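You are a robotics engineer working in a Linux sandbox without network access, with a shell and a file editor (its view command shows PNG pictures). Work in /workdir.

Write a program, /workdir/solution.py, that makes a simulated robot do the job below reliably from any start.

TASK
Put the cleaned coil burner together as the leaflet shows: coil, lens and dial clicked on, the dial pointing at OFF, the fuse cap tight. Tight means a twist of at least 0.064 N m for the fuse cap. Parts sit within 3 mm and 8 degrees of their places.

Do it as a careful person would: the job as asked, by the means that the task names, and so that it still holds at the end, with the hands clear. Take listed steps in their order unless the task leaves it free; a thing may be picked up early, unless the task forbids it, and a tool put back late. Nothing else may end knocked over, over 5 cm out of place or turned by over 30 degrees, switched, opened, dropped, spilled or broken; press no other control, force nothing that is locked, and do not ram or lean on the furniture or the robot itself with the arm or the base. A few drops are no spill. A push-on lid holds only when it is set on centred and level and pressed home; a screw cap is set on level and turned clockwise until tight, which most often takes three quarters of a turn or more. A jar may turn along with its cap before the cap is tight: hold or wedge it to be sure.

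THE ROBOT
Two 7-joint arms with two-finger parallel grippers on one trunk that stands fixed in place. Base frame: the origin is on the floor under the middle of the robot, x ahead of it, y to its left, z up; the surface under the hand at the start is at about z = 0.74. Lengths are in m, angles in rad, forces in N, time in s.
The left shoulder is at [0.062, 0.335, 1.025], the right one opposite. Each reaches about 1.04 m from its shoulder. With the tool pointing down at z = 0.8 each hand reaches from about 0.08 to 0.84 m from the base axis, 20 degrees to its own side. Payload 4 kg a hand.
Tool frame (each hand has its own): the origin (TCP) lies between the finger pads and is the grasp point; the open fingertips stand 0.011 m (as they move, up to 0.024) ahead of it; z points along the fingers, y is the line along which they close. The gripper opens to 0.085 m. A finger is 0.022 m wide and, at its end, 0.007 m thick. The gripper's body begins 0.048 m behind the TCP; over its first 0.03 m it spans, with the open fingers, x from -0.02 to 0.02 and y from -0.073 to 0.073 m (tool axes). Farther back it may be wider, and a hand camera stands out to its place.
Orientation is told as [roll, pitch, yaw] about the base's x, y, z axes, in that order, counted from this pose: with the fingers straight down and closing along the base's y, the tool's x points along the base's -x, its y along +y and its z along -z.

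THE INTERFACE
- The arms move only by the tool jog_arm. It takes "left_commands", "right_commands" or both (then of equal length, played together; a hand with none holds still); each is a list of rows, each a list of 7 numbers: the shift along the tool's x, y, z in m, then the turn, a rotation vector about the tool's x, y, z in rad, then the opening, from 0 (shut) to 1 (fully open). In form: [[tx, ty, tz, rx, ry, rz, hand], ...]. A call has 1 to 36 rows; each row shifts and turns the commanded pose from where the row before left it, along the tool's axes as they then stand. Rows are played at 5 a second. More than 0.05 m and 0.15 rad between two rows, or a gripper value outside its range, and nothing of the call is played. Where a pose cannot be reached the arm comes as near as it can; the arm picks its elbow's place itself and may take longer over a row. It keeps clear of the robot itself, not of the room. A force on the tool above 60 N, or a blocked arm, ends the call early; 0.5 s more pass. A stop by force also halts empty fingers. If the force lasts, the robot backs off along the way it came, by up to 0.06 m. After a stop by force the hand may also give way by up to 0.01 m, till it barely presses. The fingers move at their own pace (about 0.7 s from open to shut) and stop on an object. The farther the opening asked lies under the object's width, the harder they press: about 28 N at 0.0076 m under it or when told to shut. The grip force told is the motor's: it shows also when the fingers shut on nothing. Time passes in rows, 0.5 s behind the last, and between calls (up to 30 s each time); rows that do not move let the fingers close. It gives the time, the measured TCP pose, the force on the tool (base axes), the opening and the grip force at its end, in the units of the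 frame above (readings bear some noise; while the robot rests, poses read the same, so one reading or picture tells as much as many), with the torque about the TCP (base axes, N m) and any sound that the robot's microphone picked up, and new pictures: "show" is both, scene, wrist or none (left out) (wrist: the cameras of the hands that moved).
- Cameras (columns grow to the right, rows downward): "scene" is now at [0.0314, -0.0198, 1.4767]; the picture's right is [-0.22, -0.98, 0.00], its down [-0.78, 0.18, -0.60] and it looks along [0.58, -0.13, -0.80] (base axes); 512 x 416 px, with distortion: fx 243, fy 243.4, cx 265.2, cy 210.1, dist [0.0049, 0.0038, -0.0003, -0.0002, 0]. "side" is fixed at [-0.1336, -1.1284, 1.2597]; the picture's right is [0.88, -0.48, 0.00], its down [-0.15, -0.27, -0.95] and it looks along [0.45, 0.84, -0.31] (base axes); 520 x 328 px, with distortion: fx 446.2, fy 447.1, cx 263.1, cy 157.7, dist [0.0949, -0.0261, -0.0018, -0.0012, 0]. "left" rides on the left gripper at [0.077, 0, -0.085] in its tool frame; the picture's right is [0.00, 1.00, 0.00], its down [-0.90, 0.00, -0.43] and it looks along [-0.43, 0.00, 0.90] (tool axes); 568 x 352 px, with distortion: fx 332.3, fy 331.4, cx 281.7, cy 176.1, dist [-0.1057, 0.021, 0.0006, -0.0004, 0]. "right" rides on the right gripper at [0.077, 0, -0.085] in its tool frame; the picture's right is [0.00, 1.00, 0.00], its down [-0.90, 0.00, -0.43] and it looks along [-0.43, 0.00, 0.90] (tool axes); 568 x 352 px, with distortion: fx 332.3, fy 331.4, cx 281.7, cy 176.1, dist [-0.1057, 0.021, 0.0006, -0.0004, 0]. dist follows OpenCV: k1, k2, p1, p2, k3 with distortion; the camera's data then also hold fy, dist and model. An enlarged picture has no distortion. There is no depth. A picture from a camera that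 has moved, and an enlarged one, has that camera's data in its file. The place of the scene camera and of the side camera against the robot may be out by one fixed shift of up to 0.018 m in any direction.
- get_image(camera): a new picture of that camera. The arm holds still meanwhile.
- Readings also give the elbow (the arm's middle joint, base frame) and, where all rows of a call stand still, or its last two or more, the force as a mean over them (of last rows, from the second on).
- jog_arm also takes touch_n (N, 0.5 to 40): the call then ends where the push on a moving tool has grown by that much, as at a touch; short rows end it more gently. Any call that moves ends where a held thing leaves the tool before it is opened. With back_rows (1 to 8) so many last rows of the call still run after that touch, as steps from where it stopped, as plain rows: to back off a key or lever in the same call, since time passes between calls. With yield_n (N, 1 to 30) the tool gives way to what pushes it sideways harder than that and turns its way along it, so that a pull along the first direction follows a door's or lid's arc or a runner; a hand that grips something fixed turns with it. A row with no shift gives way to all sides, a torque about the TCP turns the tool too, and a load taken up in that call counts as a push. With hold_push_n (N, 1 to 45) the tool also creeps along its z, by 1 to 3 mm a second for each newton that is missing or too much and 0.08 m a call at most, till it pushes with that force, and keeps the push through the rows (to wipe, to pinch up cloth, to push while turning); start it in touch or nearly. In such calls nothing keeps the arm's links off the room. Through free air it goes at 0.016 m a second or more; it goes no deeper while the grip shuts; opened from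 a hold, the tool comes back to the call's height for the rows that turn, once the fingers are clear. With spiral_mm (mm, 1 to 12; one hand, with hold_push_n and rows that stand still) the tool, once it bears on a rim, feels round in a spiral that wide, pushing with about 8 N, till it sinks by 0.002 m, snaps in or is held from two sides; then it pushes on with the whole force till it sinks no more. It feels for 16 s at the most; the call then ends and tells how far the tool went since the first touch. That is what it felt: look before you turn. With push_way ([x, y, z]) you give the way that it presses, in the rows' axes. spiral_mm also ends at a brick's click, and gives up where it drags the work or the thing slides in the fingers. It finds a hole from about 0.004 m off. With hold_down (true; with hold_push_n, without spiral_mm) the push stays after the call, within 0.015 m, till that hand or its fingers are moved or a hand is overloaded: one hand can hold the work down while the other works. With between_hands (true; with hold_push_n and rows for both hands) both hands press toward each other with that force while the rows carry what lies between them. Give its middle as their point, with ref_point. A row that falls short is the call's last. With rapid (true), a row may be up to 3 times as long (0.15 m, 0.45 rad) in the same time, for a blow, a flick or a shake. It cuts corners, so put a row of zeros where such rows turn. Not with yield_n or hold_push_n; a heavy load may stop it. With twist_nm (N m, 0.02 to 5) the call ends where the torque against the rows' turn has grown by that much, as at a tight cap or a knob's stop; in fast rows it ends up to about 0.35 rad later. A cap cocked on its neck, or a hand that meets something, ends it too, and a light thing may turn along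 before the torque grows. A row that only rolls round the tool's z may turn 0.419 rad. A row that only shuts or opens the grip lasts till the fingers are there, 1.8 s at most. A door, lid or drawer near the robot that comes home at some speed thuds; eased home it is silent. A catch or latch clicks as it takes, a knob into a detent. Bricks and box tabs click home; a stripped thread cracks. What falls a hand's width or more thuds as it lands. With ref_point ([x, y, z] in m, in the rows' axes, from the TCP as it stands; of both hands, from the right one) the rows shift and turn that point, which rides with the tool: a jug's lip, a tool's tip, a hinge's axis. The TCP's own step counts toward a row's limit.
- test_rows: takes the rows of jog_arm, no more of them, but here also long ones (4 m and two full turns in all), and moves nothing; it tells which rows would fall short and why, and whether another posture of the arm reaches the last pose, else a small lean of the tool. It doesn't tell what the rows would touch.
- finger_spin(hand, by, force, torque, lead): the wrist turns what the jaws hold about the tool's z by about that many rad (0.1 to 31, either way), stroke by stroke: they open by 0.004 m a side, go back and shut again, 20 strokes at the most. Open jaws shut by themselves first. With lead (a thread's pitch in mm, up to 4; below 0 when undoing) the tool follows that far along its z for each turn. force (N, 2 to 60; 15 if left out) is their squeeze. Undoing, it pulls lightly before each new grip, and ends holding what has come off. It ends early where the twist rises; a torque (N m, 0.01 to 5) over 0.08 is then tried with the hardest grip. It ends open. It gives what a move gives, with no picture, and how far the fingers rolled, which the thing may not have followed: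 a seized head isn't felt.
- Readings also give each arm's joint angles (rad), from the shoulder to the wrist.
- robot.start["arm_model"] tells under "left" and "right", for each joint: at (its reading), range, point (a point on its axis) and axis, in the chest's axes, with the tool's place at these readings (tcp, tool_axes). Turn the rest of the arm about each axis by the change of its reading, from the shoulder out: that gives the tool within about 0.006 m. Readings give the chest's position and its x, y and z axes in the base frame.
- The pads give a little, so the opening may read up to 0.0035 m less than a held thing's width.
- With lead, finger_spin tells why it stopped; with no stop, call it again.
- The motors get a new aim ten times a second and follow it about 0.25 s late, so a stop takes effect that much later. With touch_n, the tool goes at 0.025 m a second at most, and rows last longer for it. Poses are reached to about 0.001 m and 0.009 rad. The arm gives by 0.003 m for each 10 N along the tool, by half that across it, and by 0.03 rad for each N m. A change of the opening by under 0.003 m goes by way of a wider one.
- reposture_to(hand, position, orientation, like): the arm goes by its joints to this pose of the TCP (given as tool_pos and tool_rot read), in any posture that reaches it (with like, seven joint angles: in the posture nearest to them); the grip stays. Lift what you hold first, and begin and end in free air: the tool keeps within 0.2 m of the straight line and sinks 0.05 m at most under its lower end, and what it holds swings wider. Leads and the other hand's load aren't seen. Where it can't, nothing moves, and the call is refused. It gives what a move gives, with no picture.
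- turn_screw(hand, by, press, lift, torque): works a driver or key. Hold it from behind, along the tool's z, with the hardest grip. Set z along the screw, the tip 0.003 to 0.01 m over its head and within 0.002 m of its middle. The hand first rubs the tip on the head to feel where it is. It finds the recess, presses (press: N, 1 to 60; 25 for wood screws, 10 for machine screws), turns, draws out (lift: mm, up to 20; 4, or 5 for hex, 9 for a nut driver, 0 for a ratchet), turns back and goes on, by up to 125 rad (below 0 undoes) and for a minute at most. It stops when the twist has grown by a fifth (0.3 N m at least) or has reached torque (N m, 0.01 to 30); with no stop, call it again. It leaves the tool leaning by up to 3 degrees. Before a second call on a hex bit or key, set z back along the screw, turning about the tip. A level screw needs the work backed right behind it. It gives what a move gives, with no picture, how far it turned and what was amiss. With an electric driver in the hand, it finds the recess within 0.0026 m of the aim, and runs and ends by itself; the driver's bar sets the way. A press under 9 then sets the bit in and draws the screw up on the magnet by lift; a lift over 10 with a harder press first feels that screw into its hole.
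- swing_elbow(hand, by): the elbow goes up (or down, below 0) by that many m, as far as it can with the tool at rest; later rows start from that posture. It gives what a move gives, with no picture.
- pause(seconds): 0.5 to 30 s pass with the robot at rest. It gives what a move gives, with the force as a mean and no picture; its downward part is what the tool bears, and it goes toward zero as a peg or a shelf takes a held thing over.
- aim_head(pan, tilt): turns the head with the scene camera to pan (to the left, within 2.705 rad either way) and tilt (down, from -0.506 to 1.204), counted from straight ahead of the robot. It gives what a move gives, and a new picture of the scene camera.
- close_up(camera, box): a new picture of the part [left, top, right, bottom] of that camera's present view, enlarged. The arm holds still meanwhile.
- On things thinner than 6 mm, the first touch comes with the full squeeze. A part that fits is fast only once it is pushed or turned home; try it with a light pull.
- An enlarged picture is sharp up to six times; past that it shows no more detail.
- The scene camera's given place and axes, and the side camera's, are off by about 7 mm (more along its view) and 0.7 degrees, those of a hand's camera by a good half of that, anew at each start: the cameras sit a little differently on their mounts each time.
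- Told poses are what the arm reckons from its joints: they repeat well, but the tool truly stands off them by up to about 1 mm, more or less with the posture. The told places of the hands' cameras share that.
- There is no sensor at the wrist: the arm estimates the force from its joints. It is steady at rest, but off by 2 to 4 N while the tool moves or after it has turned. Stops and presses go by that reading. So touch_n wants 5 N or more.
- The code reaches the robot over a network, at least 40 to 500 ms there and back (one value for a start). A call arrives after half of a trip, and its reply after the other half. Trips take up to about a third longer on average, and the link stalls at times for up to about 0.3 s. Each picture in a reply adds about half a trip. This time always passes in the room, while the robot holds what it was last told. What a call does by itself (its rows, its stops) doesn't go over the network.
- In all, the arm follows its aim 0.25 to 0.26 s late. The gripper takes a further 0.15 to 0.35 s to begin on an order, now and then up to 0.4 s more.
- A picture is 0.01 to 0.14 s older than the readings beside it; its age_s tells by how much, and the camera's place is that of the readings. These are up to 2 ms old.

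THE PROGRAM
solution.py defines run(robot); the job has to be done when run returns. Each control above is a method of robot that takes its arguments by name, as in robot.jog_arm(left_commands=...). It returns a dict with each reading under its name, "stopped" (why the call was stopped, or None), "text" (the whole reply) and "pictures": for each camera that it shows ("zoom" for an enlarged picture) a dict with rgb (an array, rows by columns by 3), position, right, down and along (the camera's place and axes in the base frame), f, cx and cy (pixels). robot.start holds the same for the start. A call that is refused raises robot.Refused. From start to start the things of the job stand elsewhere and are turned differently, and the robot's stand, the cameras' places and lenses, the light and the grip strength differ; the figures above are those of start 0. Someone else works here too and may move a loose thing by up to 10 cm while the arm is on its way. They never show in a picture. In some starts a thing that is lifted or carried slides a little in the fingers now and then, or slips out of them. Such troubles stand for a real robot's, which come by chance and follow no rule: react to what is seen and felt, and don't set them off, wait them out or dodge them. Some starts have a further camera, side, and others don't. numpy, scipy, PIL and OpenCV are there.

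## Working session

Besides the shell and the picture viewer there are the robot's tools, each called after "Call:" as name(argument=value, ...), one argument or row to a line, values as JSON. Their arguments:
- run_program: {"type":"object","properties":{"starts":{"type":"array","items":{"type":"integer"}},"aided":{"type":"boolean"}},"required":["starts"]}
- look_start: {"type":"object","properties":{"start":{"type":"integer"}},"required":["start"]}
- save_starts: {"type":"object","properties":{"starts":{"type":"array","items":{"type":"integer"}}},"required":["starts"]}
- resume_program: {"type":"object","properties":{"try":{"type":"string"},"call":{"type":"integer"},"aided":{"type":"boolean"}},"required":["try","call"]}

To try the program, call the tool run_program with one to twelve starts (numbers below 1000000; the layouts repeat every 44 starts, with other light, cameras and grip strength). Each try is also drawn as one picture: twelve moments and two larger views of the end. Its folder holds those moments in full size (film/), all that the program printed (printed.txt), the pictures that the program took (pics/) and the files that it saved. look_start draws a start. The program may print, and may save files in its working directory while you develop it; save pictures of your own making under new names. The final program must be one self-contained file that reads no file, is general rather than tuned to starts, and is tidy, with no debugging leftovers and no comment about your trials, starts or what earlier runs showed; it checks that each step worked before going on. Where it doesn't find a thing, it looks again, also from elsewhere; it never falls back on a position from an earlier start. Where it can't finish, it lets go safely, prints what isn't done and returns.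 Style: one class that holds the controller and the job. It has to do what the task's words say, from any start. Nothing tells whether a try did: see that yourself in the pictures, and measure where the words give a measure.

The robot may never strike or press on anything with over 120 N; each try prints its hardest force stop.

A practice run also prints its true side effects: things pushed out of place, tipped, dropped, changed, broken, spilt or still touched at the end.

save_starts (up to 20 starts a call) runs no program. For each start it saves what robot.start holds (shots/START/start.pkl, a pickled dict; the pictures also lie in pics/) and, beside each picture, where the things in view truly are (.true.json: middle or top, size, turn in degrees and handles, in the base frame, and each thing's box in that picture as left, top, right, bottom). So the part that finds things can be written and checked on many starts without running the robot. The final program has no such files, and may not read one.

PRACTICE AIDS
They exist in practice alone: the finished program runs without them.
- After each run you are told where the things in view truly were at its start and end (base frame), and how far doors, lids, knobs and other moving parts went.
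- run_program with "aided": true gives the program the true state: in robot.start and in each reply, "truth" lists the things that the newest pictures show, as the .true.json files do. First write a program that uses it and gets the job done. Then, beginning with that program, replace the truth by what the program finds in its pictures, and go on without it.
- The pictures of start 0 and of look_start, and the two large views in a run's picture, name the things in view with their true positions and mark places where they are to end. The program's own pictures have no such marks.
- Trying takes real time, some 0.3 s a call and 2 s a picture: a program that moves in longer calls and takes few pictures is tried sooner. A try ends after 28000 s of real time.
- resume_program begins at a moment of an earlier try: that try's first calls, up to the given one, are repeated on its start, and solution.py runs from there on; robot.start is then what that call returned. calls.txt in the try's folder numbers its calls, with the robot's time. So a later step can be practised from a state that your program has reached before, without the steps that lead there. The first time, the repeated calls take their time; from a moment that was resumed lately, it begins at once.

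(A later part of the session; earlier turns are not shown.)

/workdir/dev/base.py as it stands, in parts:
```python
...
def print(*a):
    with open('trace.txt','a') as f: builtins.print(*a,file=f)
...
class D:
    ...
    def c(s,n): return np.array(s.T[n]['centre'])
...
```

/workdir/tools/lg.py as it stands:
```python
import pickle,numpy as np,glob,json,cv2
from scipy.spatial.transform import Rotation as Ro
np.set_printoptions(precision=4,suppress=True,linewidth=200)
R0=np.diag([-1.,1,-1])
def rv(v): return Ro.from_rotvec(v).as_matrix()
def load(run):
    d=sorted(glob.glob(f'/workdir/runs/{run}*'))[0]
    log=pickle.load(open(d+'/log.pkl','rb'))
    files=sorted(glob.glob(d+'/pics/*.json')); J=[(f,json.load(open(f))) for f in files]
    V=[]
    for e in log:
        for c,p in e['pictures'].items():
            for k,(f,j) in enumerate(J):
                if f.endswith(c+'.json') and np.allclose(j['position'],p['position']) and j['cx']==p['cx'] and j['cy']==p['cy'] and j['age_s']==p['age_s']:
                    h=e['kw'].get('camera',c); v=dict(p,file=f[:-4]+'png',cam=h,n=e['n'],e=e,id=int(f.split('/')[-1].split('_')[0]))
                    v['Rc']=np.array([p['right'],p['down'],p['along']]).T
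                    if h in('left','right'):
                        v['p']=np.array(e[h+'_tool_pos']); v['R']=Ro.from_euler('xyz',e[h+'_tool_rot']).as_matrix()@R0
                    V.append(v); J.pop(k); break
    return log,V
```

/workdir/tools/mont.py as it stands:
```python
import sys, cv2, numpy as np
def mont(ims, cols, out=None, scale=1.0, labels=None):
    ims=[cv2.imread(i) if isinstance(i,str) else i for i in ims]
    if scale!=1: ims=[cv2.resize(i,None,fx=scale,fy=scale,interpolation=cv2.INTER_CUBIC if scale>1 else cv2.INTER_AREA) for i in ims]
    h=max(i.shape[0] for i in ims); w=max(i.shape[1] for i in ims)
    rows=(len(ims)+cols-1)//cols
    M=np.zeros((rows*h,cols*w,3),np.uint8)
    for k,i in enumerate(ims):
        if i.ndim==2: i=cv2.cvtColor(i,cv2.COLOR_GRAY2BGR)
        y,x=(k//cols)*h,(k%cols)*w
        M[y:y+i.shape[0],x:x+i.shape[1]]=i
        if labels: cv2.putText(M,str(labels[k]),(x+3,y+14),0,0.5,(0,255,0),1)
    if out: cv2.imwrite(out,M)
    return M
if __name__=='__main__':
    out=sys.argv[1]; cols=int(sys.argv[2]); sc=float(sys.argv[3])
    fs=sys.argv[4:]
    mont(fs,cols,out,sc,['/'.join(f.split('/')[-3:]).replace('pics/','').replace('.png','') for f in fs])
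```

View /workdir/v/a.png

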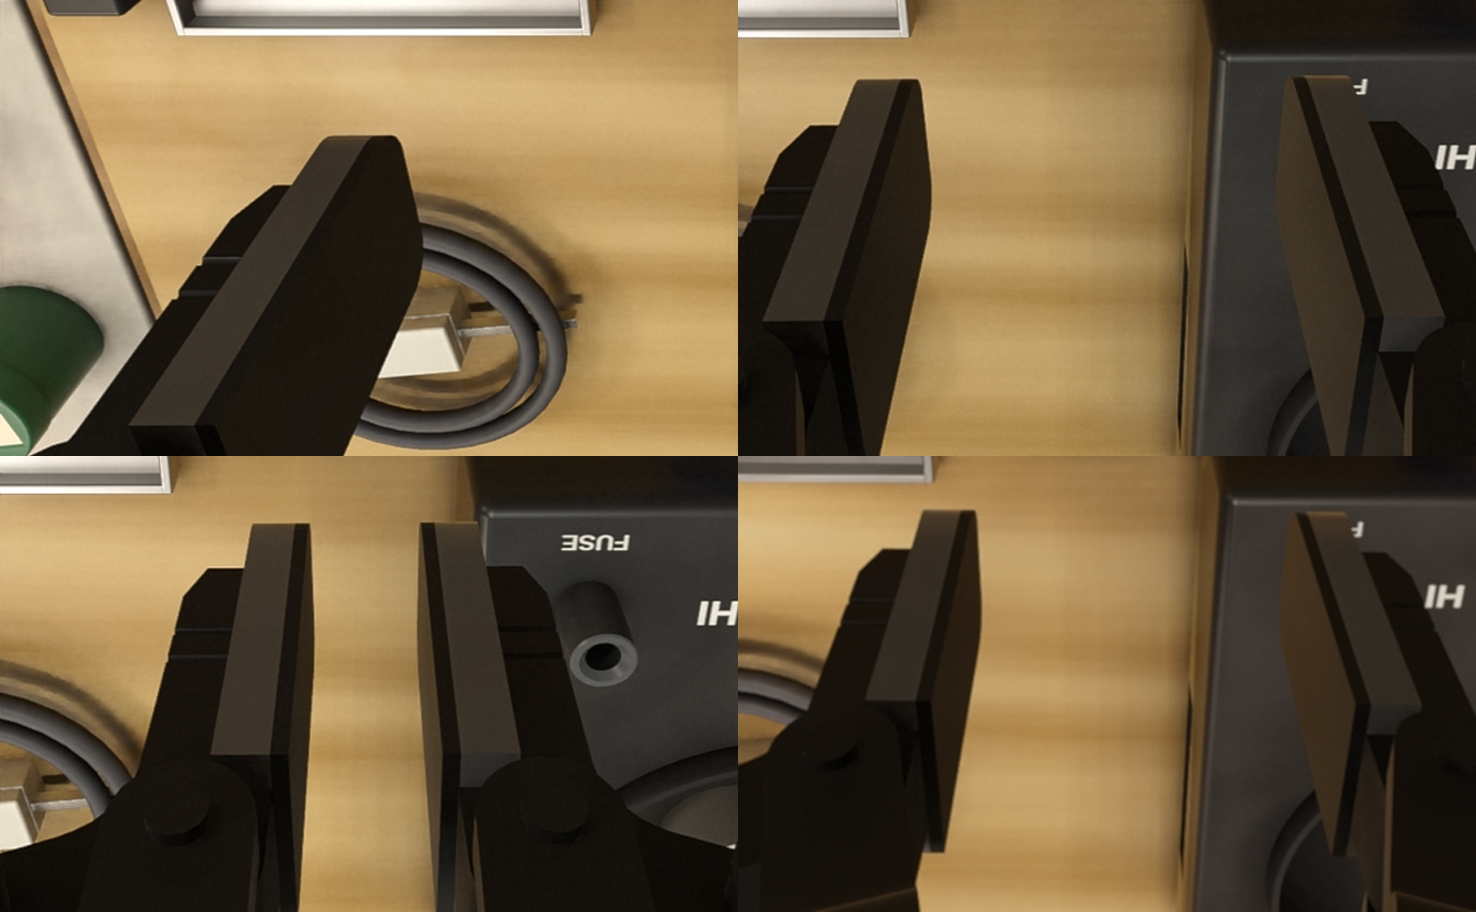

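```bash
cd /workdir; mkdir -p src; cat > src/a_geom.py <<'EOF'
"""Assembles the coil burner in the leaflet's order with a two-armed robot.

Everything is located by matching measured outline models to the cameras'
pictures. Poses are 4 x 4 matrices; shapes are written in mm, the rest in m.
"""
from types import SimpleNamespace

import cv2
import numpy as np
from scipy.spatial.transform import Rotation

MM = 0.001
DEG = np.pi / 180
X, Y, Z = np.eye(3)


# ---------------------------------------------------------------- geometry

def unit(v):
    return v / (np.linalg.norm(v, axis=-1, keepdims=True) + 1e-12)


def dot(a, b):
    return np.sum(a * b, axis=-1)


def wrap(angle):
    return (angle + np.pi) % (2 * np.pi) - np.pi


def frame(rotation=np.eye(3), origin=(0, 0, 0)):
    pose = np.eye(4)
    pose[:3, :3], pose[:3, 3] = rotation, origin
    return pose


def shift(vector):
    return frame(origin=vector)


def turn(vector):
    return frame(Rotation.from_rotvec(vector).as_matrix())


def inverse(pose):
    return frame(pose[:3, :3].T, -pose[:3, :3].T @ pose[:3, 3])


def carry(pose, points):
    return np.asarray(points) @ pose[:3, :3].T + pose[:3, 3]


def nudged(pose, change):
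    """The pose shifted by change[:3] and turned about its origin by change[3:]."""
    return frame(turn(change[3:])[:3, :3] @ pose[:3, :3], pose[:3, 3] + change[:3])


def change_between(start, end):
    spin = Rotation.from_matrix(end[:3, :3] @ start[:3, :3].T).as_rotvec()
    return np.r_[end[:3, 3] - start[:3, 3], spin]


def heading(pose):
    return np.arctan2(pose[1, 0], pose[0, 0])


def tilt(pose):
    return np.arccos(np.clip(pose[2, 2], -1, 1))


def levelled(pose):
    """The pose stood upright about its origin by the shortest turn."""
    axis = unit(np.cross(pose[:3, 2], Z) + 1e-9 * X)
    return nudged(pose, np.r_[0, 0, 0, axis * tilt(pose)])


def bearing(angle):
    return np.stack([np.cos(angle), np.sin(angle), np.zeros_like(angle)], axis=-1)


def around(count):
    return np.arange(count) * 2 * np.pi / count


# ---------------------------------------------------------- outline models
#
# A model is an array of edge samples. Each holds its point, its direction
# (anticlockwise round its own face), the normals of its own and of the
# neighbouring face, the way the colour differs on its inside, the radius by
# which the edge is rounded, and whether it counts only as a silhouette.

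ANY, BRIGHT, DARK, RED, COOL = 0 * X, X, -X, Y, -Z


def samples(point, along, face, neighbour, cue=ANY, rounding=0.0, silhouette=False):
    columns = [point * MM, along, face, neighbour, cue]
    columns = [np.broadcast_to(c, point.shape) for c in columns]
    extra = np.tile([rounding * MM, silhouette], (len(point), 1))
    return np.hstack(columns + [extra])


def circle(radius, centre, cue=ANY, hole=False):
    """The outer edge of a level face, or the edge of a hole in it."""
    out = bearing(around(int(24 + 1.5 * radius)))
    along = np.cross(Z, out) * (-1 if hole else 1)
    return samples(np.add(centre, radius * out), along, Z, Z, cue)


def cylinder(radius, low, high, cue=ANY, rounding=0.0, at=(0, 0), foot=True):
    """The silhouette of an upright cylinder whose top edge is rounded."""
    base = np.array([*at, 0.0])
    out = bearing(around(48))
    edges = [samples(base + (radius - rounding) * out + (high - rounding) * Z,
                     np.cross(Z, out), Z, out, cue, rounding, True)]
    if foot:
        edges.append(samples(base + radius * out + low * Z, np.cross(out, Z), -Z, out, cue, 0, True))
    angle, half = around(40), np.pi / 40
    for z in np.linspace(low, high, 9)[1:-1]:
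        edges.append(samples(base + radius * bearing(angle) + z * Z, Z,
                             bearing(angle - half), bearing(angle + half), cue, 0, True))
    return np.vstack(edges)


def line(start, end, face=Z, neighbour=None, cue=ANY, rounding=0.0, silhouette=False, pitch=3.0):
    span = np.subtract(end, start, dtype=float)
    count = max(3, int(np.linalg.norm(span) / pitch))
    points = start + np.linspace(0, 1, count + 2)[1:-1, None] * span
    return samples(points, unit(span), face, face if neighbour is None else neighbour,
                   cue, rounding, silhouette)


def rectangle(x0, x1, y0, y1, z, cue=ANY, pitch=3.0):
    corners = [(x0, y0, z), (x1, y0, z), (x1, y1, z), (x0, y1, z)]
    return np.vstack([line(corners[i - 1], corners[i], cue=cue, pitch=pitch) for i in range(4)])


def block(x0, x1, y0, y1, low, high, cue=ANY, rounding=0.0, pitch=3.0):
    """The top and upright edges of a rounded block, where they are its silhouette."""
    r = rounding
    corners = np.array([(x0 + r, y0 + r, 0), (x1 - r, y0 + r, 0), (x1 - r, y1 - r, 0), (x0 + r, y1 - r, 0)])
    sides = [-X, -Y, X, Y]
    top = corners + (high - r) * Z
    edges = []
    for i in range(4):
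        edges.append(line(top[i - 1], top[i], Z, sides[i], cue, r, True, pitch))
        edges.append(line(corners[i - 1] + low * Z, top[i - 1], sides[i - 1], sides[i], cue, r, True, pitch))
    return np.vstack(edges)


def tube(path, radius, cue=ANY):
    along = unit(np.gradient(path, axis=0))
    return np.vstack([samples(path, way * along, Z, -Z, cue, radius, True) for way in (1, -1)])


def placed(model, pose):
    moved = model.copy()
    moved[:, :12] = (model[:, :12].reshape(-1, 3) @ pose[:3, :3].T).reshape(-1, 12)
    moved[:, :3] += pose[:3, 3]
    return moved


EOF
cat > src/c_vision.py <<'EOF'
# ------------------------------------------------------------------ vision

def make_view(picture, pose, hidden=None):
    """An undistorted picture with its camera's pose and a mask of what to ignore."""
    rgb = np.asarray(picture["rgb"], np.float32)
    mix = np.array([[1 / 3, 1 / 3, 1 / 3], [0.8, -0.8, 0], [0.4, 0.4, -0.8]], np.float32)
    return SimpleNamespace(
        rgb=rgb, tones=cv2.GaussianBlur(rgb @ mix.T, (0, 0), 0.9), pose=pose,
        f=picture["f"], centre=np.array([picture["cx"], picture["cy"]]),
        hidden=np.zeros(rgb.shape[:2], np.uint8) if hidden is None else hidden)


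def project(view, points):
    local = carry(inverse(view.pose), points)
    depth = np.maximum(local[..., 2], 0.005)
    return view.centre + view.f * local[..., :2] / depth[..., None], depth


def sample(image, pixels, border=cv2.BORDER_REPLICATE):
    pixels = np.clip(pixels, -9, 9999).astype(np.float32)
    return cv2.remap(image, pixels[..., 0], pixels[..., 1], cv2.INTER_LINEAR, borderMode=border)


def in_sight(view, pixels):
    height, width = view.hidden.shape
    u, v = pixels[..., 0], pixels[..., 1]
    inside = (u > 3) & (u < width - 4) & (v > 3) & (v < height - 4)
    covered = view.hidden[np.clip(v, 0, height - 1).astype(int), np.clip(u, 0, width - 1).astype(int)]
    return inside & (covered == 0)


def outline(model, pose, eye):
    """The edge samples seen from eye: points, directions, outward normals, cues, rows."""
    to_eye = unit(carry(inverse(pose), eye) - model[:, :3])
    own, other = dot(model[:, 6:9], to_eye) > 0, dot(model[:, 9:12], to_eye) > 0
    rim = own != other
    rows = np.flatnonzero(rim | (own & (model[:, 16] == 0)))
    seen = model[rows]
    out = unit(np.cross(seen[:, 3:6], to_eye[rows])) * np.where(own[rows], 1, -1)[:, None]
    bulge = np.where(rim[rows, None], out, unit(seen[:, 6:9] + seen[:, 9:12]))
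    rotation = pose[:3, :3].T
    return SimpleNamespace(point=carry(pose, seen[:, :3] + seen[:, 15:16] * bulge),
                           along=seen[:, 3:6] @ rotation, out=out @ rotation,
                           cue=seen[:, 12:15], rows=rows)


def edge_strength(slope, cue):
    """How strong a colour slope is, counting only slopes that agree with the cue."""
    size = np.linalg.norm(slope, axis=-1)
    agreeing = np.clip(-3 * dot(slope, cue), 0, size)
    return np.where(np.any(cue != 0, axis=-1), agreeing, size)


def match_edges(model, pose, view, reach):
    """Finds the picture's edge within reach of each visible sample of the model."""
    edges = outline(model, pose, view.pose[:3, 3])
    pixel, depth = project(view, edges.point)
    keep = in_sight(view, pixel)
    if not keep.any():
        return None
    point, pixel, scale = edges.point[keep], pixel[keep], view.f / depth[keep]
    tangent = unit(project(view, point + 1e-5 * edges.along[keep])[0] - pixel)
    normal = tangent[:, ::-1] * [1, -1]
    normal *= np.sign(dot(normal, project(view, point + 1e-5 * edges.out[keep])[0] - pixel))[:, None]
    span = max(3, int(reach * np.median(scale)))
    steps = np.arange(-span - 2, span + 3)
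    track = pixel[:, None] + steps[:, None] * normal[:, None]
    profile = sum(sample(view.tones, track + k * tangent[:, None]) for k in (-1.5, 0, 1.5)) / 3
    strength = edge_strength((profile[:, 2:] - profile[:, :-2]) / 2, edges.cue[keep, None])
    before, here, after = strength[:, :-2], strength[:, 1:-1], strength[:, 2:]
    steps = steps[2:-2]
    peaks = (here >= before) & (here > after) & (here > 1.2) & in_sight(view, track[:, 2:-2])
    merit = peaks * np.sqrt(np.minimum(here, 25)) * np.exp(-0.7 * (steps / span) ** 2)
    best = np.arange(len(point)), merit.argmax(axis=1)
    curve = np.minimum(before[best] - 2 * here[best] + after[best], -1e-6)
    offset = steps[best[1]] + np.clip(0.5 * (before[best] - after[best]) / curve, -1, 1)
    return SimpleNamespace(
        view=view, point=point, pixel=pixel, normal=normal, scale=scale, offset=offset,
        weight=peaks[best] * np.minimum(here[best] / 4, 1), rows=edges.rows[keep])


def fit(model, pose, views, slack, reach=3 * MM, anchor=None):
    """Lays the model onto the pictures' edges.

    slack tells how far each of the six freedoms is expected to stray from the
    anchor pose. Returns the pose and the share of the outline that matches.
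    """
    anchor = pose if anchor is None else anchor
    stiffness = np.diag(1 / np.square(slack))
    share = 0.0
    for width in np.r_[np.repeat(np.geomspace(reach, 0.5 * MM, 4), 2), 0.5 * MM]:
        matches = [m for m in (match_edges(model, pose, v, width) for v in views) if m]
        if sum(len(m.point) for m in matches) < 12:
            return pose, 0.0
        slopes = []
        for m in matches:
            pull = np.c_[m.normal, -dot(m.normal, m.pixel - m.view.centre) / m.view.f]
            pull = pull @ m.view.pose[:3, :3].T * m.scale[:, None]
            slopes.append(np.hstack([pull, np.cross(m.point - pose[:3, 3], pull)]))
        slope = np.vstack(slopes)
        offset, weight, scale = (np.concatenate([getattr(m, key) for m in matches])
                                 for key in ("offset", "weight", "scale"))
        spread = np.maximum(0.6, 0.3 * width * scale)
        strayed, change = change_between(anchor, pose), np.zeros(6)
        for softness in (3, 2, 1, 1, 1):
            misfit = (offset - slope @ change) / (softness * spread)
            trust = 0.25 * weight / (spread * (1 + misfit ** 2)) ** 2
            weighted = slope.T * trust
            change = np.linalg.solve(weighted @ slope + stiffness, weighted @ offset - stiffness @ strayed)
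        pose = nudged(pose, change)
        close = np.abs(offset - slope @ change) < np.maximum(1.0, 0.3 * MM * scale)
        share = float(np.mean(close * np.minimum(2 * weight, 1)))
    return pose, share


EOF
cat > tools/ba.py <<'EOF'
import sys,os; sys.path.insert(0,'/workdir/tools')
from lg import *
from mont import mont
from scipy.optimize import least_squares
exec(open('/workdir/src/a_geom.py').read()); exec(open('/workdir/src/c_vision.py').read())
RUNS=['005_start9','005_start53','005_start97']
NOM=frame(np.array([[0,-.9027,-.4303],[1,0,0],[0,-.4303,.9027]]),[.0768,0,-.0845]); NOM[:3,:3]=Rotation.from_matrix(NOM[:3,:3]).as_matrix()
def views(what,runs=RUNS):
    out=[]
    for r in runs:
        for v in load(r)[1]:
            if v['e'].get('what')==what:
                v['rgb']=cv2.imread(v['file'])[:,:,::-1]
                w=make_view(v,frame(Rotation.from_matrix(v['Rc']).as_matrix(),v['position'])); w.told=w.pose.copy(); w.key=(r,v['cam']); w.e=v['e']; out.append(w)
    return out
def draw(v,model,pose):
    im=np.ascontiguousarray(v.rgb[:,:,::-1]).astype(np.uint8); e=outline(model,pose,v.pose[:3,3]); px,_=project(v,e.point)
    for p in px[in_sight(v,px)]: cv2.circle(im,tuple(np.round(p*8).astype(int)),6,(0,255,0),-1,cv2.LINE_AA,3)
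    return im
def shape_fit(build,par,V,poses,group,slack,reaches=(1.5,1,.6,.4),sig=2.,fixed=()):
    """joint fit of shape parameters and one pose per group"""
    names=[k for k in par if k not in fixed]; x0=np.array([par[k] for k in names],float); x=x0.copy(); G=len(poses); anchors=[p.copy() for p in poses]
    mk=lambda x,v:build(SimpleNamespace(**{**par,**dict(zip(names,x))}),v)
    for reach in np.repeat(reaches,2):
        J=[];r=[];W=[]
        for v,g in zip(V,group):
            M=mk(x,v); m=match_edges(M,poses[g],v,reach*MM)
            if m is None: continue
            j=np.zeros((len(m.rows),len(x)+6*G))
            pull=np.c_[m.normal,-dot(m.normal,m.pixel-v.centre)/v.f]@v.pose[:3,:3].T*m.scale[:,None]
            j[:,len(x)+6*g:len(x)+6*g+6]=np.c_[pull,np.cross(m.point-poses[g][:3,3],pull)]
            e=outline(M,poses[g],v.pose[:3,3]); idx=np.searchsorted(e.rows,m.rows)
            bul=unit(m.point-carry(poses[g],M[m.rows,:3]))
            for k in range(len(x)):
                y=x.copy(); y[k]+=1e-4; M2=mk(y,v)
                if M2.shape!=M.shape: y[k]-=2e-4; M2=2*M-mk(y,v)
                dP=(M2[m.rows,:3]-M[m.rows,:3])@poses[g][:3,:3].T+(M2[m.rows,15:16]-M[m.rows,15:16])*bul
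                j[:,k]=dot(dP,pull)/1e-4
            sp=np.maximum(.5,.3*reach*MM*m.scale)
            J.append(j/sp[:,None]); r.append(m.offset/sp); W.append(m.weight)
        J=np.vstack(J); r=np.concatenate(r); W=np.concatenate(W)
        S=np.diag(1/np.r_[np.full(len(x),sig),np.tile(slack,G)]**2); s=np.r_[x-x0,np.concatenate([change_between(a,p) for a,p in zip(anchors,poses)])]
        d=np.zeros(len(s))
        for so in (3,2,1,1,1):
            w=.25*W/(1+((r-J@d)/so)**2)**2; H=(J.T*w)@J+S; d=np.linalg.solve(H,(J.T*w)@r-S@s)
        x+=d[:len(x)]; poses=[nudged(p,d[len(x)+6*g:len(x)+6*g+6]) for g,p in enumerate(poses)]
    sd=np.sqrt(np.diag(np.linalg.inv(H)))
    print('inl',np.mean((np.abs(r)<1)&(W>0)).round(2),', '.join(f'{k}={a:.2f}'+(f'(±{b:.1f})' if b>.15 else '') for k,a,b in zip(names,x,sd)))
    return {**par,**dict(zip(names,x))},poses
def ortho(v,pose,x0,x1,y0,y1,z,res):
    xs=np.arange(x1,x0,-res); ys=np.arange(y1,y0,-res); P=np.stack([*np.meshgrid(xs,ys,indexing='ij'),np.full((len(xs),len(ys)),z)],-1)*MM
    return sample(v.rgb,project(v,carry(pose,P))[0],cv2.BORDER_CONSTANT)[:,:,::-1].astype(np.uint8).copy()
EOF
cat > tools/b1.py <<'EOF'
from ba import *
V=views('burner'); O=shift([.502,.004,.75])
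# point features: centroids of bright blobs
pts={'O_LO':(-80,21.8,52),'L':(-80,29.5,52),'O_OFF':(-101,3.5,52),'lampc':(-81,55,59)}
ims=[ortho(V[k],O,-112,-60,-85,85,52,.12) for k in (0,1,2)]
mont(ims,1,'../v/a.png')
EOF
cd tools; python3 b1.py
```

```text
(no output)
```

View /workdir/v/a.png

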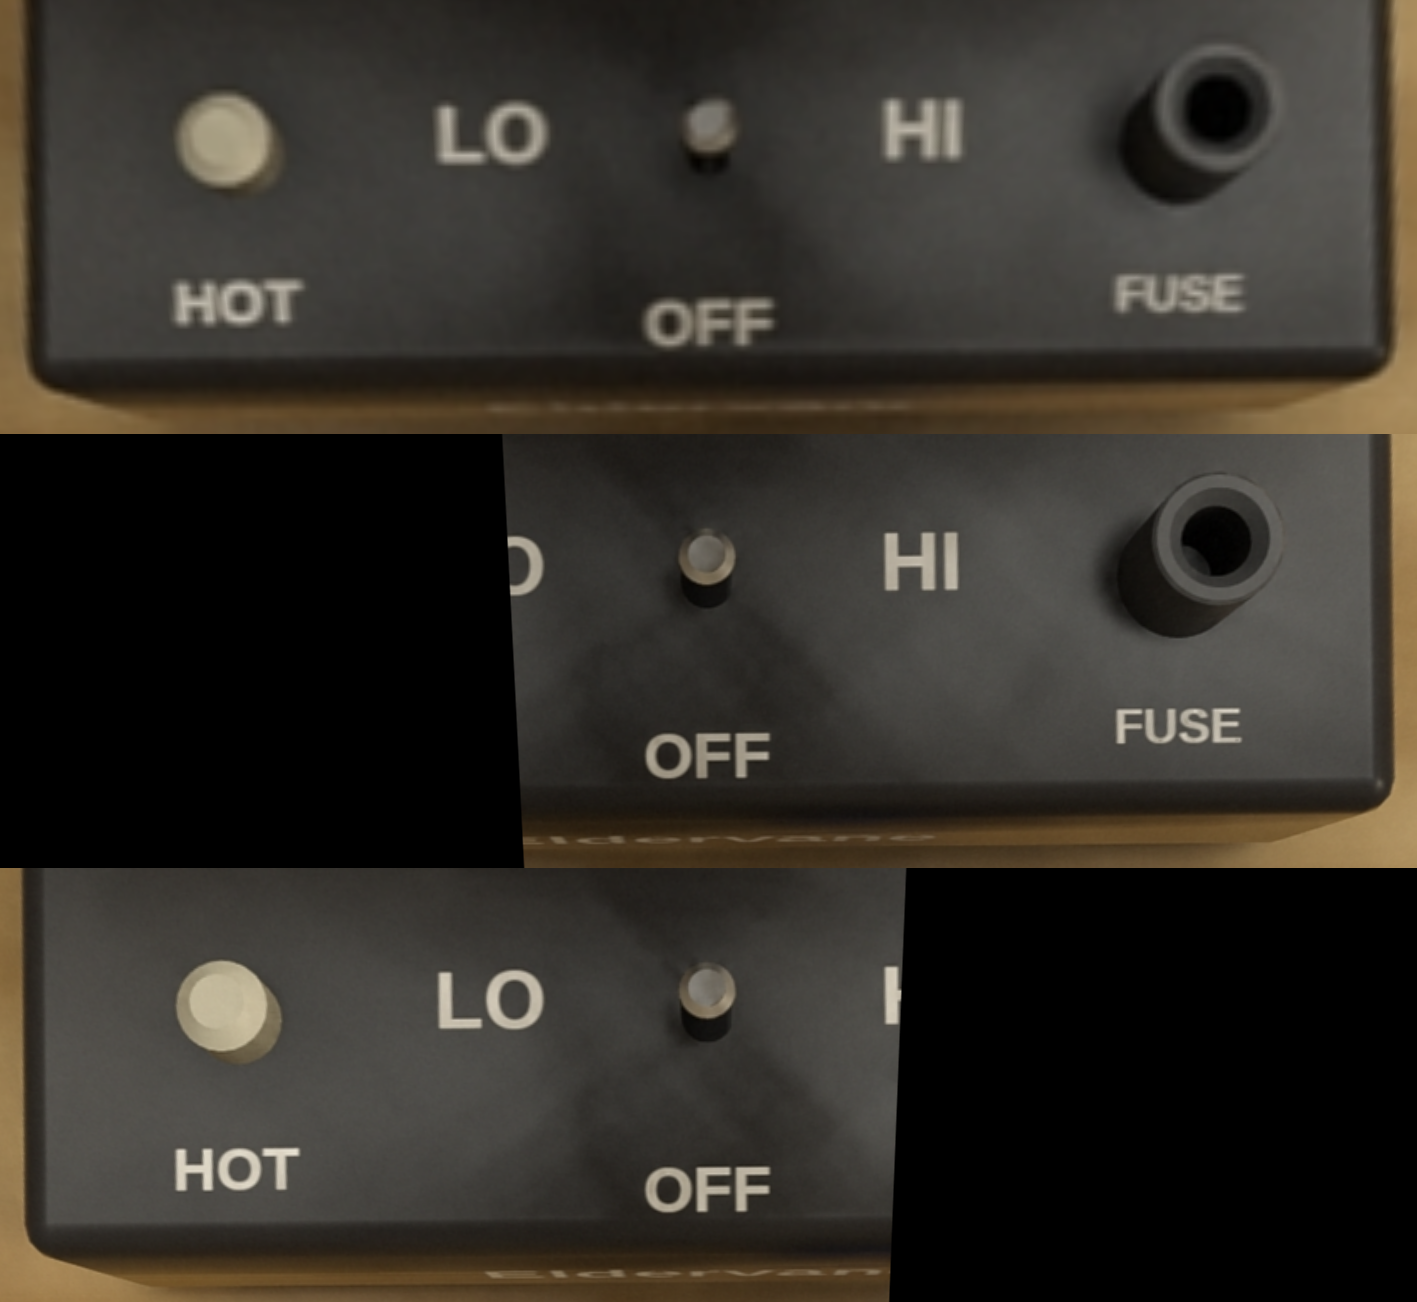

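```bash
cd /workdir/tools; cat > b1.py <<'EOF'
from ba import *
V=views('burner'); O=shift([.502,.004,.75])
ST=[(-81,-74.5,-22.1,-20.6),(-81,-74.5,-26.3,-24.9),(-81,-74.5,-29.3,-27.8),(-81.2,-74.7,30.1,31.5),(-81.2,-80.1,26.7,31.5),
(-102.9,-97.8,.2,1.3),(-102.9,-97.8,-4.3,-3.3),(-98.6,-97.8,-2.6,1.3),(-98.6,-97.8,-7.1,-3.3),
(-100.1,-95.3,61.1,62.1),(-100.1,-95.3,58,59.1),(-96.1,-95.3,47.9,52.1),(-99.2,-95.3,-48.7,-47.9),(-96,-95.3,-51,-47.9),(-99.2,-95.3,-60,-59.2),(-96,-95.3,-62.4,-59.2),(-99.2,-98.5,-62.4,-59.2)]
OS=[(-78,22.6,3.45),(-100.4,4.7,2.7),(-97.7,54.8,2.55)]
par=dict(top=53,xf=-105,xb=103,w=80,rd=3,px=-80,py=55,wx=23.5,pr=18,pz=48,pr2=16.2,pz2=50,lr=5.2,lz=58,lr2=2.9,lz2=60,sr=3.1,sz=63,sr2=2.,sz2=64,hr=7.1,hz=68,hr2=5.4,hr3=3.9,hz3=66.3,piny=8,pinr=2,pinz=58,wr=60,wz=56,wr2=57.5)
for i,s in enumerate(ST): par.update({f's{i}{c}':x for c,x in zip('abcd',s)})
for i,s in enumerate(OS): par.update({f'o{i}{c}':x for c,x in zip('xyr',s)})
def circ(r,c,cue=ANY,hole=False,n=32):
    out=bearing(around(n)); return samples(np.add(c,r*out),np.cross(Z,out)*(-1 if hole else 1),Z,Z,cue)
def ln(a,b,n,**k): return line(a,b,pitch=np.linalg.norm(np.subtract(a,b))/(n+.5),**k)
def coarse(p,v=None):
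    r=p.rd; C=[(p.xf+r,-p.w+r,p.top-r),(p.xb-r,-p.w+r,p.top-r),(p.xb-r,p.w-r,p.top-r),(p.xf+r,p.w-r,p.top-r)]
    E=[ln(C[i-1],C[i],30,neighbour=[-X,-Y,X,Y][i],cue=DARK,rounding=r,silhouette=v is not None) for i in range(4)]
    E+=[circ(p.pr,(p.wx,0,p.pz),BRIGHT,n=64),circ(p.lr,(p.px,p.py,p.lz),BRIGHT)]
    return np.vstack(E)
def build(p,v):
    E=[coarse(p,1),circ(p.pr2,(p.wx,0,p.pz2),BRIGHT),circ(p.lr2,(p.px,p.py,p.lz2),BRIGHT),circ(p.sr,(p.px,0,p.sz),BRIGHT),circ(p.sr2,(p.px,0,p.sz2)),
       circ(p.hr,(p.px,-p.py,p.hz)),circ(p.hr2,(p.px,-p.py,p.hz)),circ(p.hr3,(p.px,-p.py,p.hz3),DARK),circ(p.wr,(p.wx,0,p.wz),n=60),circ(p.wr2,(p.wx,0,p.wz),DARK,n=60)]
    E+=[cylinder(p.pinr,p.pz2,p.pinz,DARK,at=(p.wx,s*p.piny))[48:] for s in (1,-1)]
    q=vars(p)
    E+=[rectangle(*[q[f's{i}{c}'] for c in 'abcd'],p.top,BRIGHT) for i in range(len(ST))]
    E+=[circ(q[f'o{i}r'],(q[f'o{i}x'],q[f'o{i}y'],p.top),BRIGHT) for i in range(3)]
    return np.vstack(E)
if __name__=='__main__':
    group=[];G=[]
    for v in V:
        if not G or np.linalg.norm(G[-1][0].told[:3,3]-v.told[:3,3])>.005: G.append([])
        G[-1].append(v); group.append(len(G)-1)
    P=SimpleNamespace(**par); poses=[]
    for g in G:
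        p,s=fit(coarse(P),O,g,[.004]*3+[.007]*3,8*MM); p,s2=fit(build(P,0),p,g,[.004]*3+[.007]*3,1.5*MM); poses.append(p)
    par,poses=shape_fit(build,par,V,poses,group,[.005]*3+[.02]*3,(1.2,.7,.5,.35),fixed=('px','py','hz'))
    pickle.dump((par,[(g[0].key,g[0].told,p) for g,p in zip(G,poses)]),open('burner.pkl','wb'))
    M=build(SimpleNamespace(**par),0)
    print([round(fit(M,p,g,[.001]*6,.5*MM)[1],2) for g,p in zip(G,poses)])
    mont([draw(V[k],M,poses[group[k]]) for k in (4,5,6,7)],2,'../v/a.png')
EOF
time python3 b1.py; cat > b2.py <<'EOF'
from ba import *
par,L=pickle.load(open('burner.pkl','rb')); out={}
for key in sorted({l[0] for l in L}):
    S=[l for l in L if l[0]==key]
    def res(x):
        D=nudged(np.eye(4),x[:6]); B=nudged(shift([.502,.004,.75]),np.r_[x[6:9],0,0,x[9]])
        return np.concatenate([change_between(B,t@D@inverse(t)@p)/[3e-4,3e-4,3e-4,2e-3,2e-3,1e-3] for _,t,p in S]+[x[:3]/.004,x[3:6]/.007,x[8:9]/.001,x[9:]/.002])
    s=least_squares(res,np.zeros(10)); out[key]=nudged(np.eye(4),s.x[:6])
    r=s.fun[:-8].reshape(-1,6)*[.3,.3,.3,2,2,1]
    print(key,np.round(s.x*1000,1),'rms',np.round(r.std(0),2))
pickle.dump(out,open('mounts.pkl','wb'))
EOF
python3 b2.py
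```

```text
Still running in the background as job /tmp/bash_jobs.1000/1fc7121cddfe (pid 1389).
```

View /workdir/v/a.png

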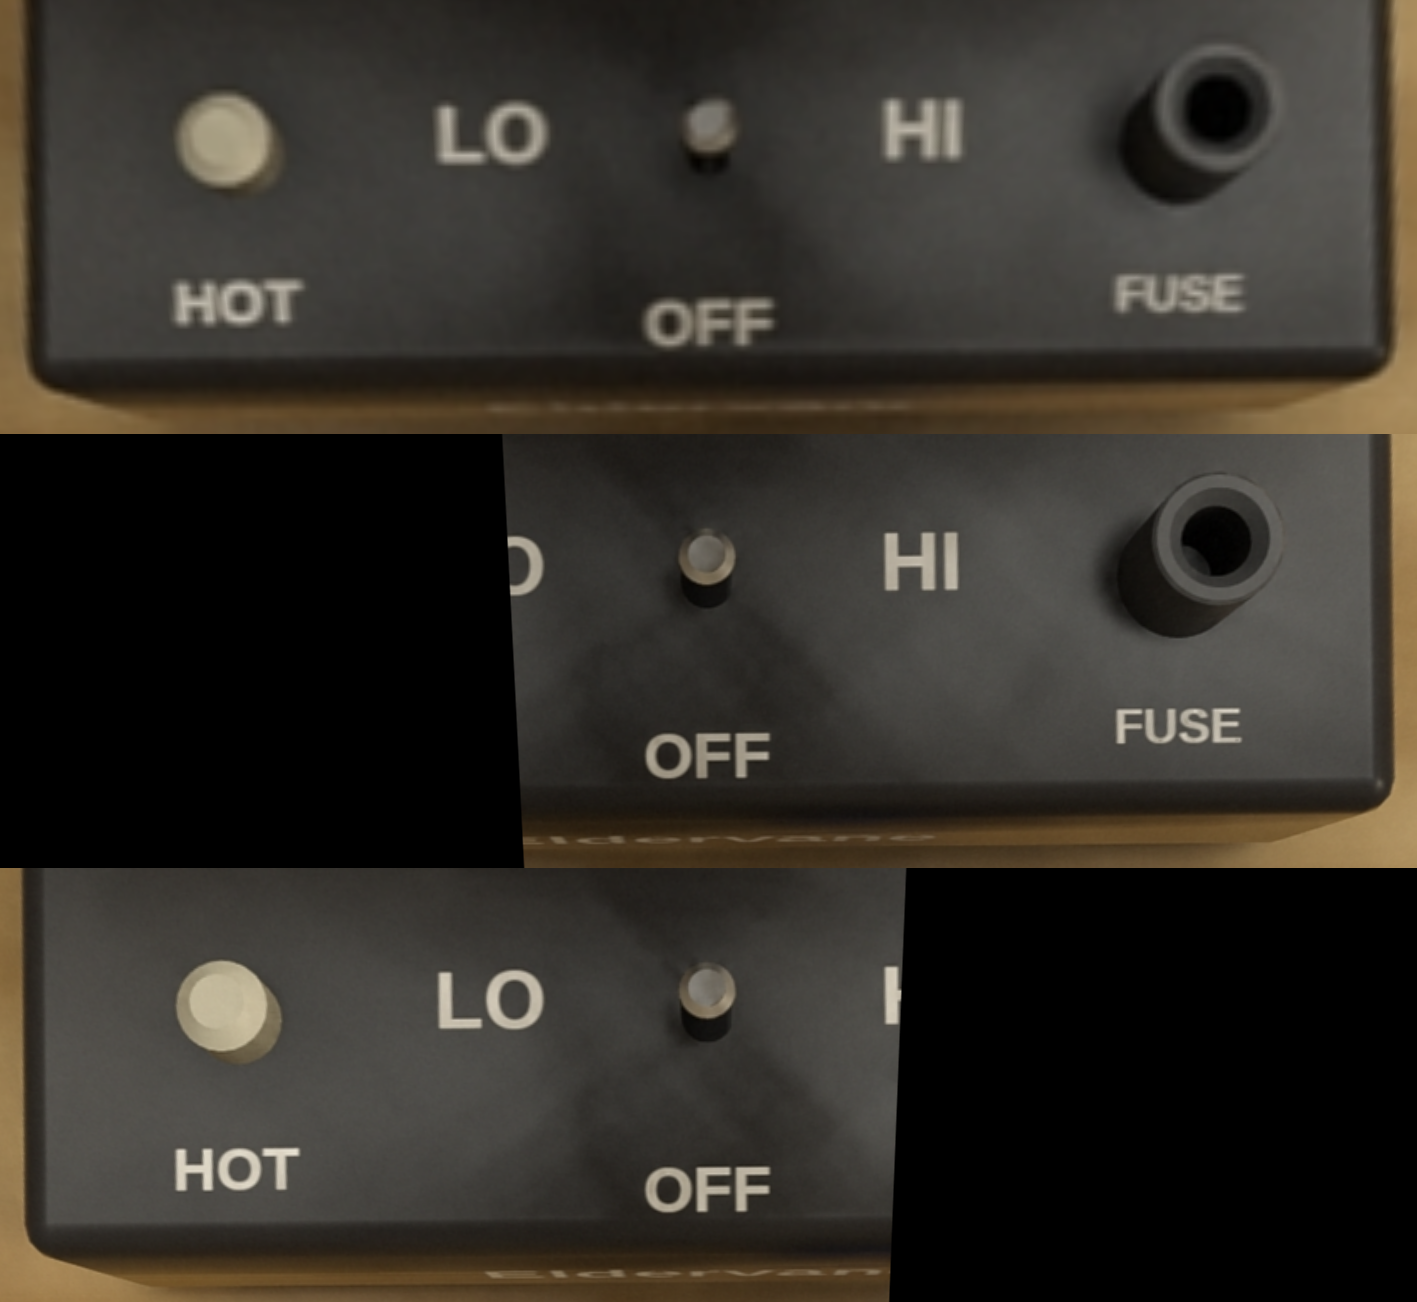

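```bash
kill -- -$(cat /tmp/bash_jobs.1000/1fc7121cddfe/pid); cd /workdir/tools; rm -f ../v/*.png; python3 - <<'EOF'
s=open('ba.py').read()
s=s.replace("    mk=lambda x,v:build(SimpleNamespace(**{**par,**dict(zip(names,x))}),v)\n","""    cache={}
    def mk(x,v):
        k=(x.tobytes(),getattr(v,'kind',0))
        if k not in cache: cache[k]=build(SimpleNamespace(**{**par,**dict(zip(names,x))}),v)
        return cache[k]
""").replace("        J=[];r=[];W=[]\n","        J=[];r=[];W=[]; cache.clear()\n")
open('ba.py','w').write(s)
EOF
export OMP_NUM_THREADS=1; time python3 b1.py; cat > b2.py <<'EOF'
from ba import *
par,L=pickle.load(open('burner.pkl','rb')); out={}
for key in sorted({l[0] for l in L}):
    S=[l for l in L if l[0]==key]
    def res(x):
        D=nudged(np.eye(4),x[:6]); B=nudged(shift([.502,.004,.75]),np.r_[x[6:9],0,0,x[9]])
        return np.concatenate([change_between(B,t@D@inverse(t)@p)/[3e-4,3e-4,3e-4,2e-3,2e-3,1e-3] for _,t,p in S]+[x[:3]/.004,x[3:6]/.007,x[8:9]/.001,x[9:]/.002])
    s=least_squares(res,np.zeros(10)); out[key]=nudged(np.eye(4),s.x[:6])
    r=s.fun[:-8].reshape(-1,6)*[.3,.3,.3,2,2,1]
    print(key,np.round(s.x*1000,1),'rms',np.round(r.std(0),2))
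pickle.dump(out,open('mounts.pkl','wb'))
EOF
python3 b2.py
```

```text
inl 0.62 top=49.98, xf=-107.48, xb=104.37, w=81.41, rd=4.91, wx=22.90, pr=18.26, pz=47.86, pr2=18.25, pz2=47.81, lr=5.15, lz=56.80, lr2=3.05, lz2=58.90, sr=3.06, sz=61.82, sr2=2.06, sz2=63.00, hr=7.06, hr2=5.33, hr3=3.75, hz3=66.47, piny=8.14, pinr=2.19, pinz=58.00(±2.0), wr=59.92, wz=55.73, wr2=57.93, s0a=-81.27, s0b=-74.49, s0c=-22.34, s0d=-20.75, s1a=-81.27, s1b=-74.48, s1c=-26.63, s1d=-25.05, s2a=-81.27, s2b=-74.48, s2c=-29.30, s2d=-27.72, s3a=-81.28, s3b=-74.65, s3c=29.83, s3d=31.41, s4a=-81.29, s4b=-80.07, s4c=26.41, s4d=31.41, s5a=-103.00, s5b=-97.73, s5c=0.21, s5d=1.42, s6a=-103.00, s6b=-97.73, s6c=-4.38, s6d=-3.14, s7a=-98.75, s7b=-97.72, s7c=-2.41, s7d=1.46, s8a=-98.75, s8b=-97.72, s8c=-7.10, s8d=-3.18, s9a=-99.94, s9b=-95.02, s9c=61.06, s9d=62.29, s10a=-99.94, s10b=-95.01, s10c=58.03, s10d=59.17, s11a=-96.03, s11b=-95.00, s11c=47.84, s11d=52.08, s12a=-99.42, s12b=-95.35, s12c=-48.64, s12d=-47.61, s13a=-96.10, s13b=-95.33, s13c=-51.99, s13d=-47.61, s14a=-99.44, s14b=-95.36, s14c=-59.82, s14d=-58.92, s15a=-96.06, s15b=-95.33, s15c=-62.03, s15d=-58.90, s16a=-99.48, s16b=-98.69, s16c=-62.16, s16d=-58.92, o0x=-77.95, o0y=22.54, o0r=3.48, o1x=-100.36, o1y=4.77, o1r=2.68, o2x=-97.48, o2y=54.83, o2r=2.50
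[0.29, 0.89, 0.86, 0.84, 0.82, 0.82, 0.85, 0.95, 0.91, 0.94, 0.29, 0.38, 0.82, 0.81, 0.78, 0.79, 0.81, 0.95, 0.93, 0.18, 0.29, 0.9, 0.87, 0.86, 0.83, 0.85, 0.87, 0.85, 0.93, 0.94]
('005_start53', 'left') [  2.1  -5.    3.8  -5.7 -11.3  -7.2  -0.9   4.2 -12.5  -3.1] rms [ 2.59  4.55 10.21  2.4   9.15  1.15]
('005_start53', 'right') [-4.1 -2.1 -9.3  3.6 -1.2 -9.9 -0.7  1.5 -0.8  3.3] rms [0.92 0.65 0.56 2.41 5.32 3.8 ]
('005_start9', 'left') [ 3.1  1.1 -4.1 -3.8  5.5  1.5  1.7 -0.6  0.1 -0.5] rms [0.1  0.08 0.17 0.51 0.46 0.28]
('005_start9', 'right') [ 0.1 -2.4  5.9 -0.1 -2.8  7.8  0.1 -0.1  1.4  0.8] rms [0.84 0.39 0.56 1.78 4.97 0.49]
('005_start97', 'left') [-0.4  1.7 -0.3  2.5 -2.6 -3.1  1.9  0.5 -0.1  0.1] rms [0.11 0.12 0.58 3.29 3.14 1.83]
('005_start97', 'right') [ 2.2 -1.3 -1.3 -2.1  2.3  0.9 -0.8 -0.2  1.8  0.6] rms [0.75 0.33 0.65 1.83 5.68 0.37]
real	0m57.328s
user	0m52.948s
sys	0m4.150s
```

```bash
cd /workdir/tools; export OMP_NUM_THREADS=1; sed -i 's/s=least_squares(res,np.zeros(10))/s=least_squares(res,least_squares(res,np.zeros(10),loss="soft_l1").x,loss="cauchy",f_scale=2)/' b2.py; python3 b2.py >/dev/null; cat > b3.py <<'EOF'
from b1 import *
par,_=pickle.load(open('burner.pkl','rb')); Mo=pickle.load(open('mounts.pkl','rb'))
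par.update(pr2=16.3,pz2=50,xf=-105,xb=103,w=80,rd=3)
group=[];G=[]
for v in V:
    if not G or np.linalg.norm(G[-1][0].told[:3,3]-v.told[:3,3])>.005: G.append([])
    G[-1].append(v); group.append(len(G)-1)
P=SimpleNamespace(**par); poses=[]; M=build(P,0)
for g in G:
    t=g[0].told; c=[]
    for p in (O,t@inverse(Mo[g[0].key])@inverse(t)@O):
        p,s=fit(coarse(P)[120:],p,g,[.004]*3+[.004]*3,5*MM); c.append(fit(M,p,g,[.004]*3+[.007]*3,1.5*MM))
    poses.append(max(c,key=lambda a:a[1])[0])
par,poses=shape_fit(build,par,V,poses,group,[.005]*3+[.02]*3,(.7,.5,.35),fixed=('px','py','hz'))
pickle.dump((par,[(g[0].key,g[0].told,p) for g,p in zip(G,poses)]),open('burner.pkl','wb'))
M=build(SimpleNamespace(**par),0)
print([round(fit(M,p,g,[.001]*6,.5*MM)[1],2) for g,p in zip(G,poses)])
mont([draw(V[k],M,poses[group[k]]) for k in (0,1,4,5,16,17)],2,'../v/a.png')
EOF
python3 b3.py | sed 's/, s0a.*//'; python3 b2.py
```

```text
inl 0.74 top=49.93, xf=-107.49, xb=104.38, w=81.45, rd=4.96, wx=22.90, pr=18.26, pz=47.84, pr2=18.26, pz2=47.79, lr=5.15, lz=56.76, lr2=3.05, lz2=58.85, sr=3.07, sz=61.77, sr2=2.05, sz2=62.95, hr=6.92, hr2=5.33, hr3=3.75, hz3=66.42, piny=8.15, pinr=2.19, pinz=58.00(±2.0), wr=59.92, wz=55.67, wr2=57.91
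[0.89, 0.9, 0.87, 0.84, 0.82, 0.82, 0.85, 0.95, 0.91, 0.94, 0.84, 0.84, 0.81, 0.81, 0.77, 0.78, 0.81, 0.94, 0.93, 0.94, 0.9, 0.9, 0.87, 0.86, 0.83, 0.85, 0.87, 0.96, 0.93, 0.94]
('005_start53', 'left') [ -0.4   3.2 -15.5   2.1  -9.1  -7.9   0.8  -0.5  -0.1  -0.6] rms [0.1  0.11 0.1  0.15 0.37 0.58]
('005_start53', 'right') [ -4.7  -3.3 -10.8   0.3   0.6  -8.1   0.1   1.3   0.1   1.9] rms [0.18 0.08 0.17 0.4  0.36 0.27]
('005_start9', 'left') [ 3.   1.2 -4.1 -3.6  5.6  1.6  1.7 -0.6  0.1 -0.5] rms [0.09 0.07 0.17 0.24 0.52 0.29]
('005_start9', 'right') [ 0.1 -4.2  6.7 -2.7 -3.   7.9  0.6  0.   0.1  0.8] rms [0.07 0.09 0.17 0.37 0.45 0.32]
('005_start97', 'left') [ 0.3  0.7 -0.8 -1.1 -5.3 -2.5  2.1  0.6 -0.1 -0.6] rms [0.25 0.24 0.1  0.93 0.11 0.06]
('005_start97', 'right') [ 2.2 -3.  -0.6 -4.7  2.4  1.  -0.3 -0.1  0.5  0.6] rms [0.1  0.1  0.2  0.48 0.86 0.39]
```

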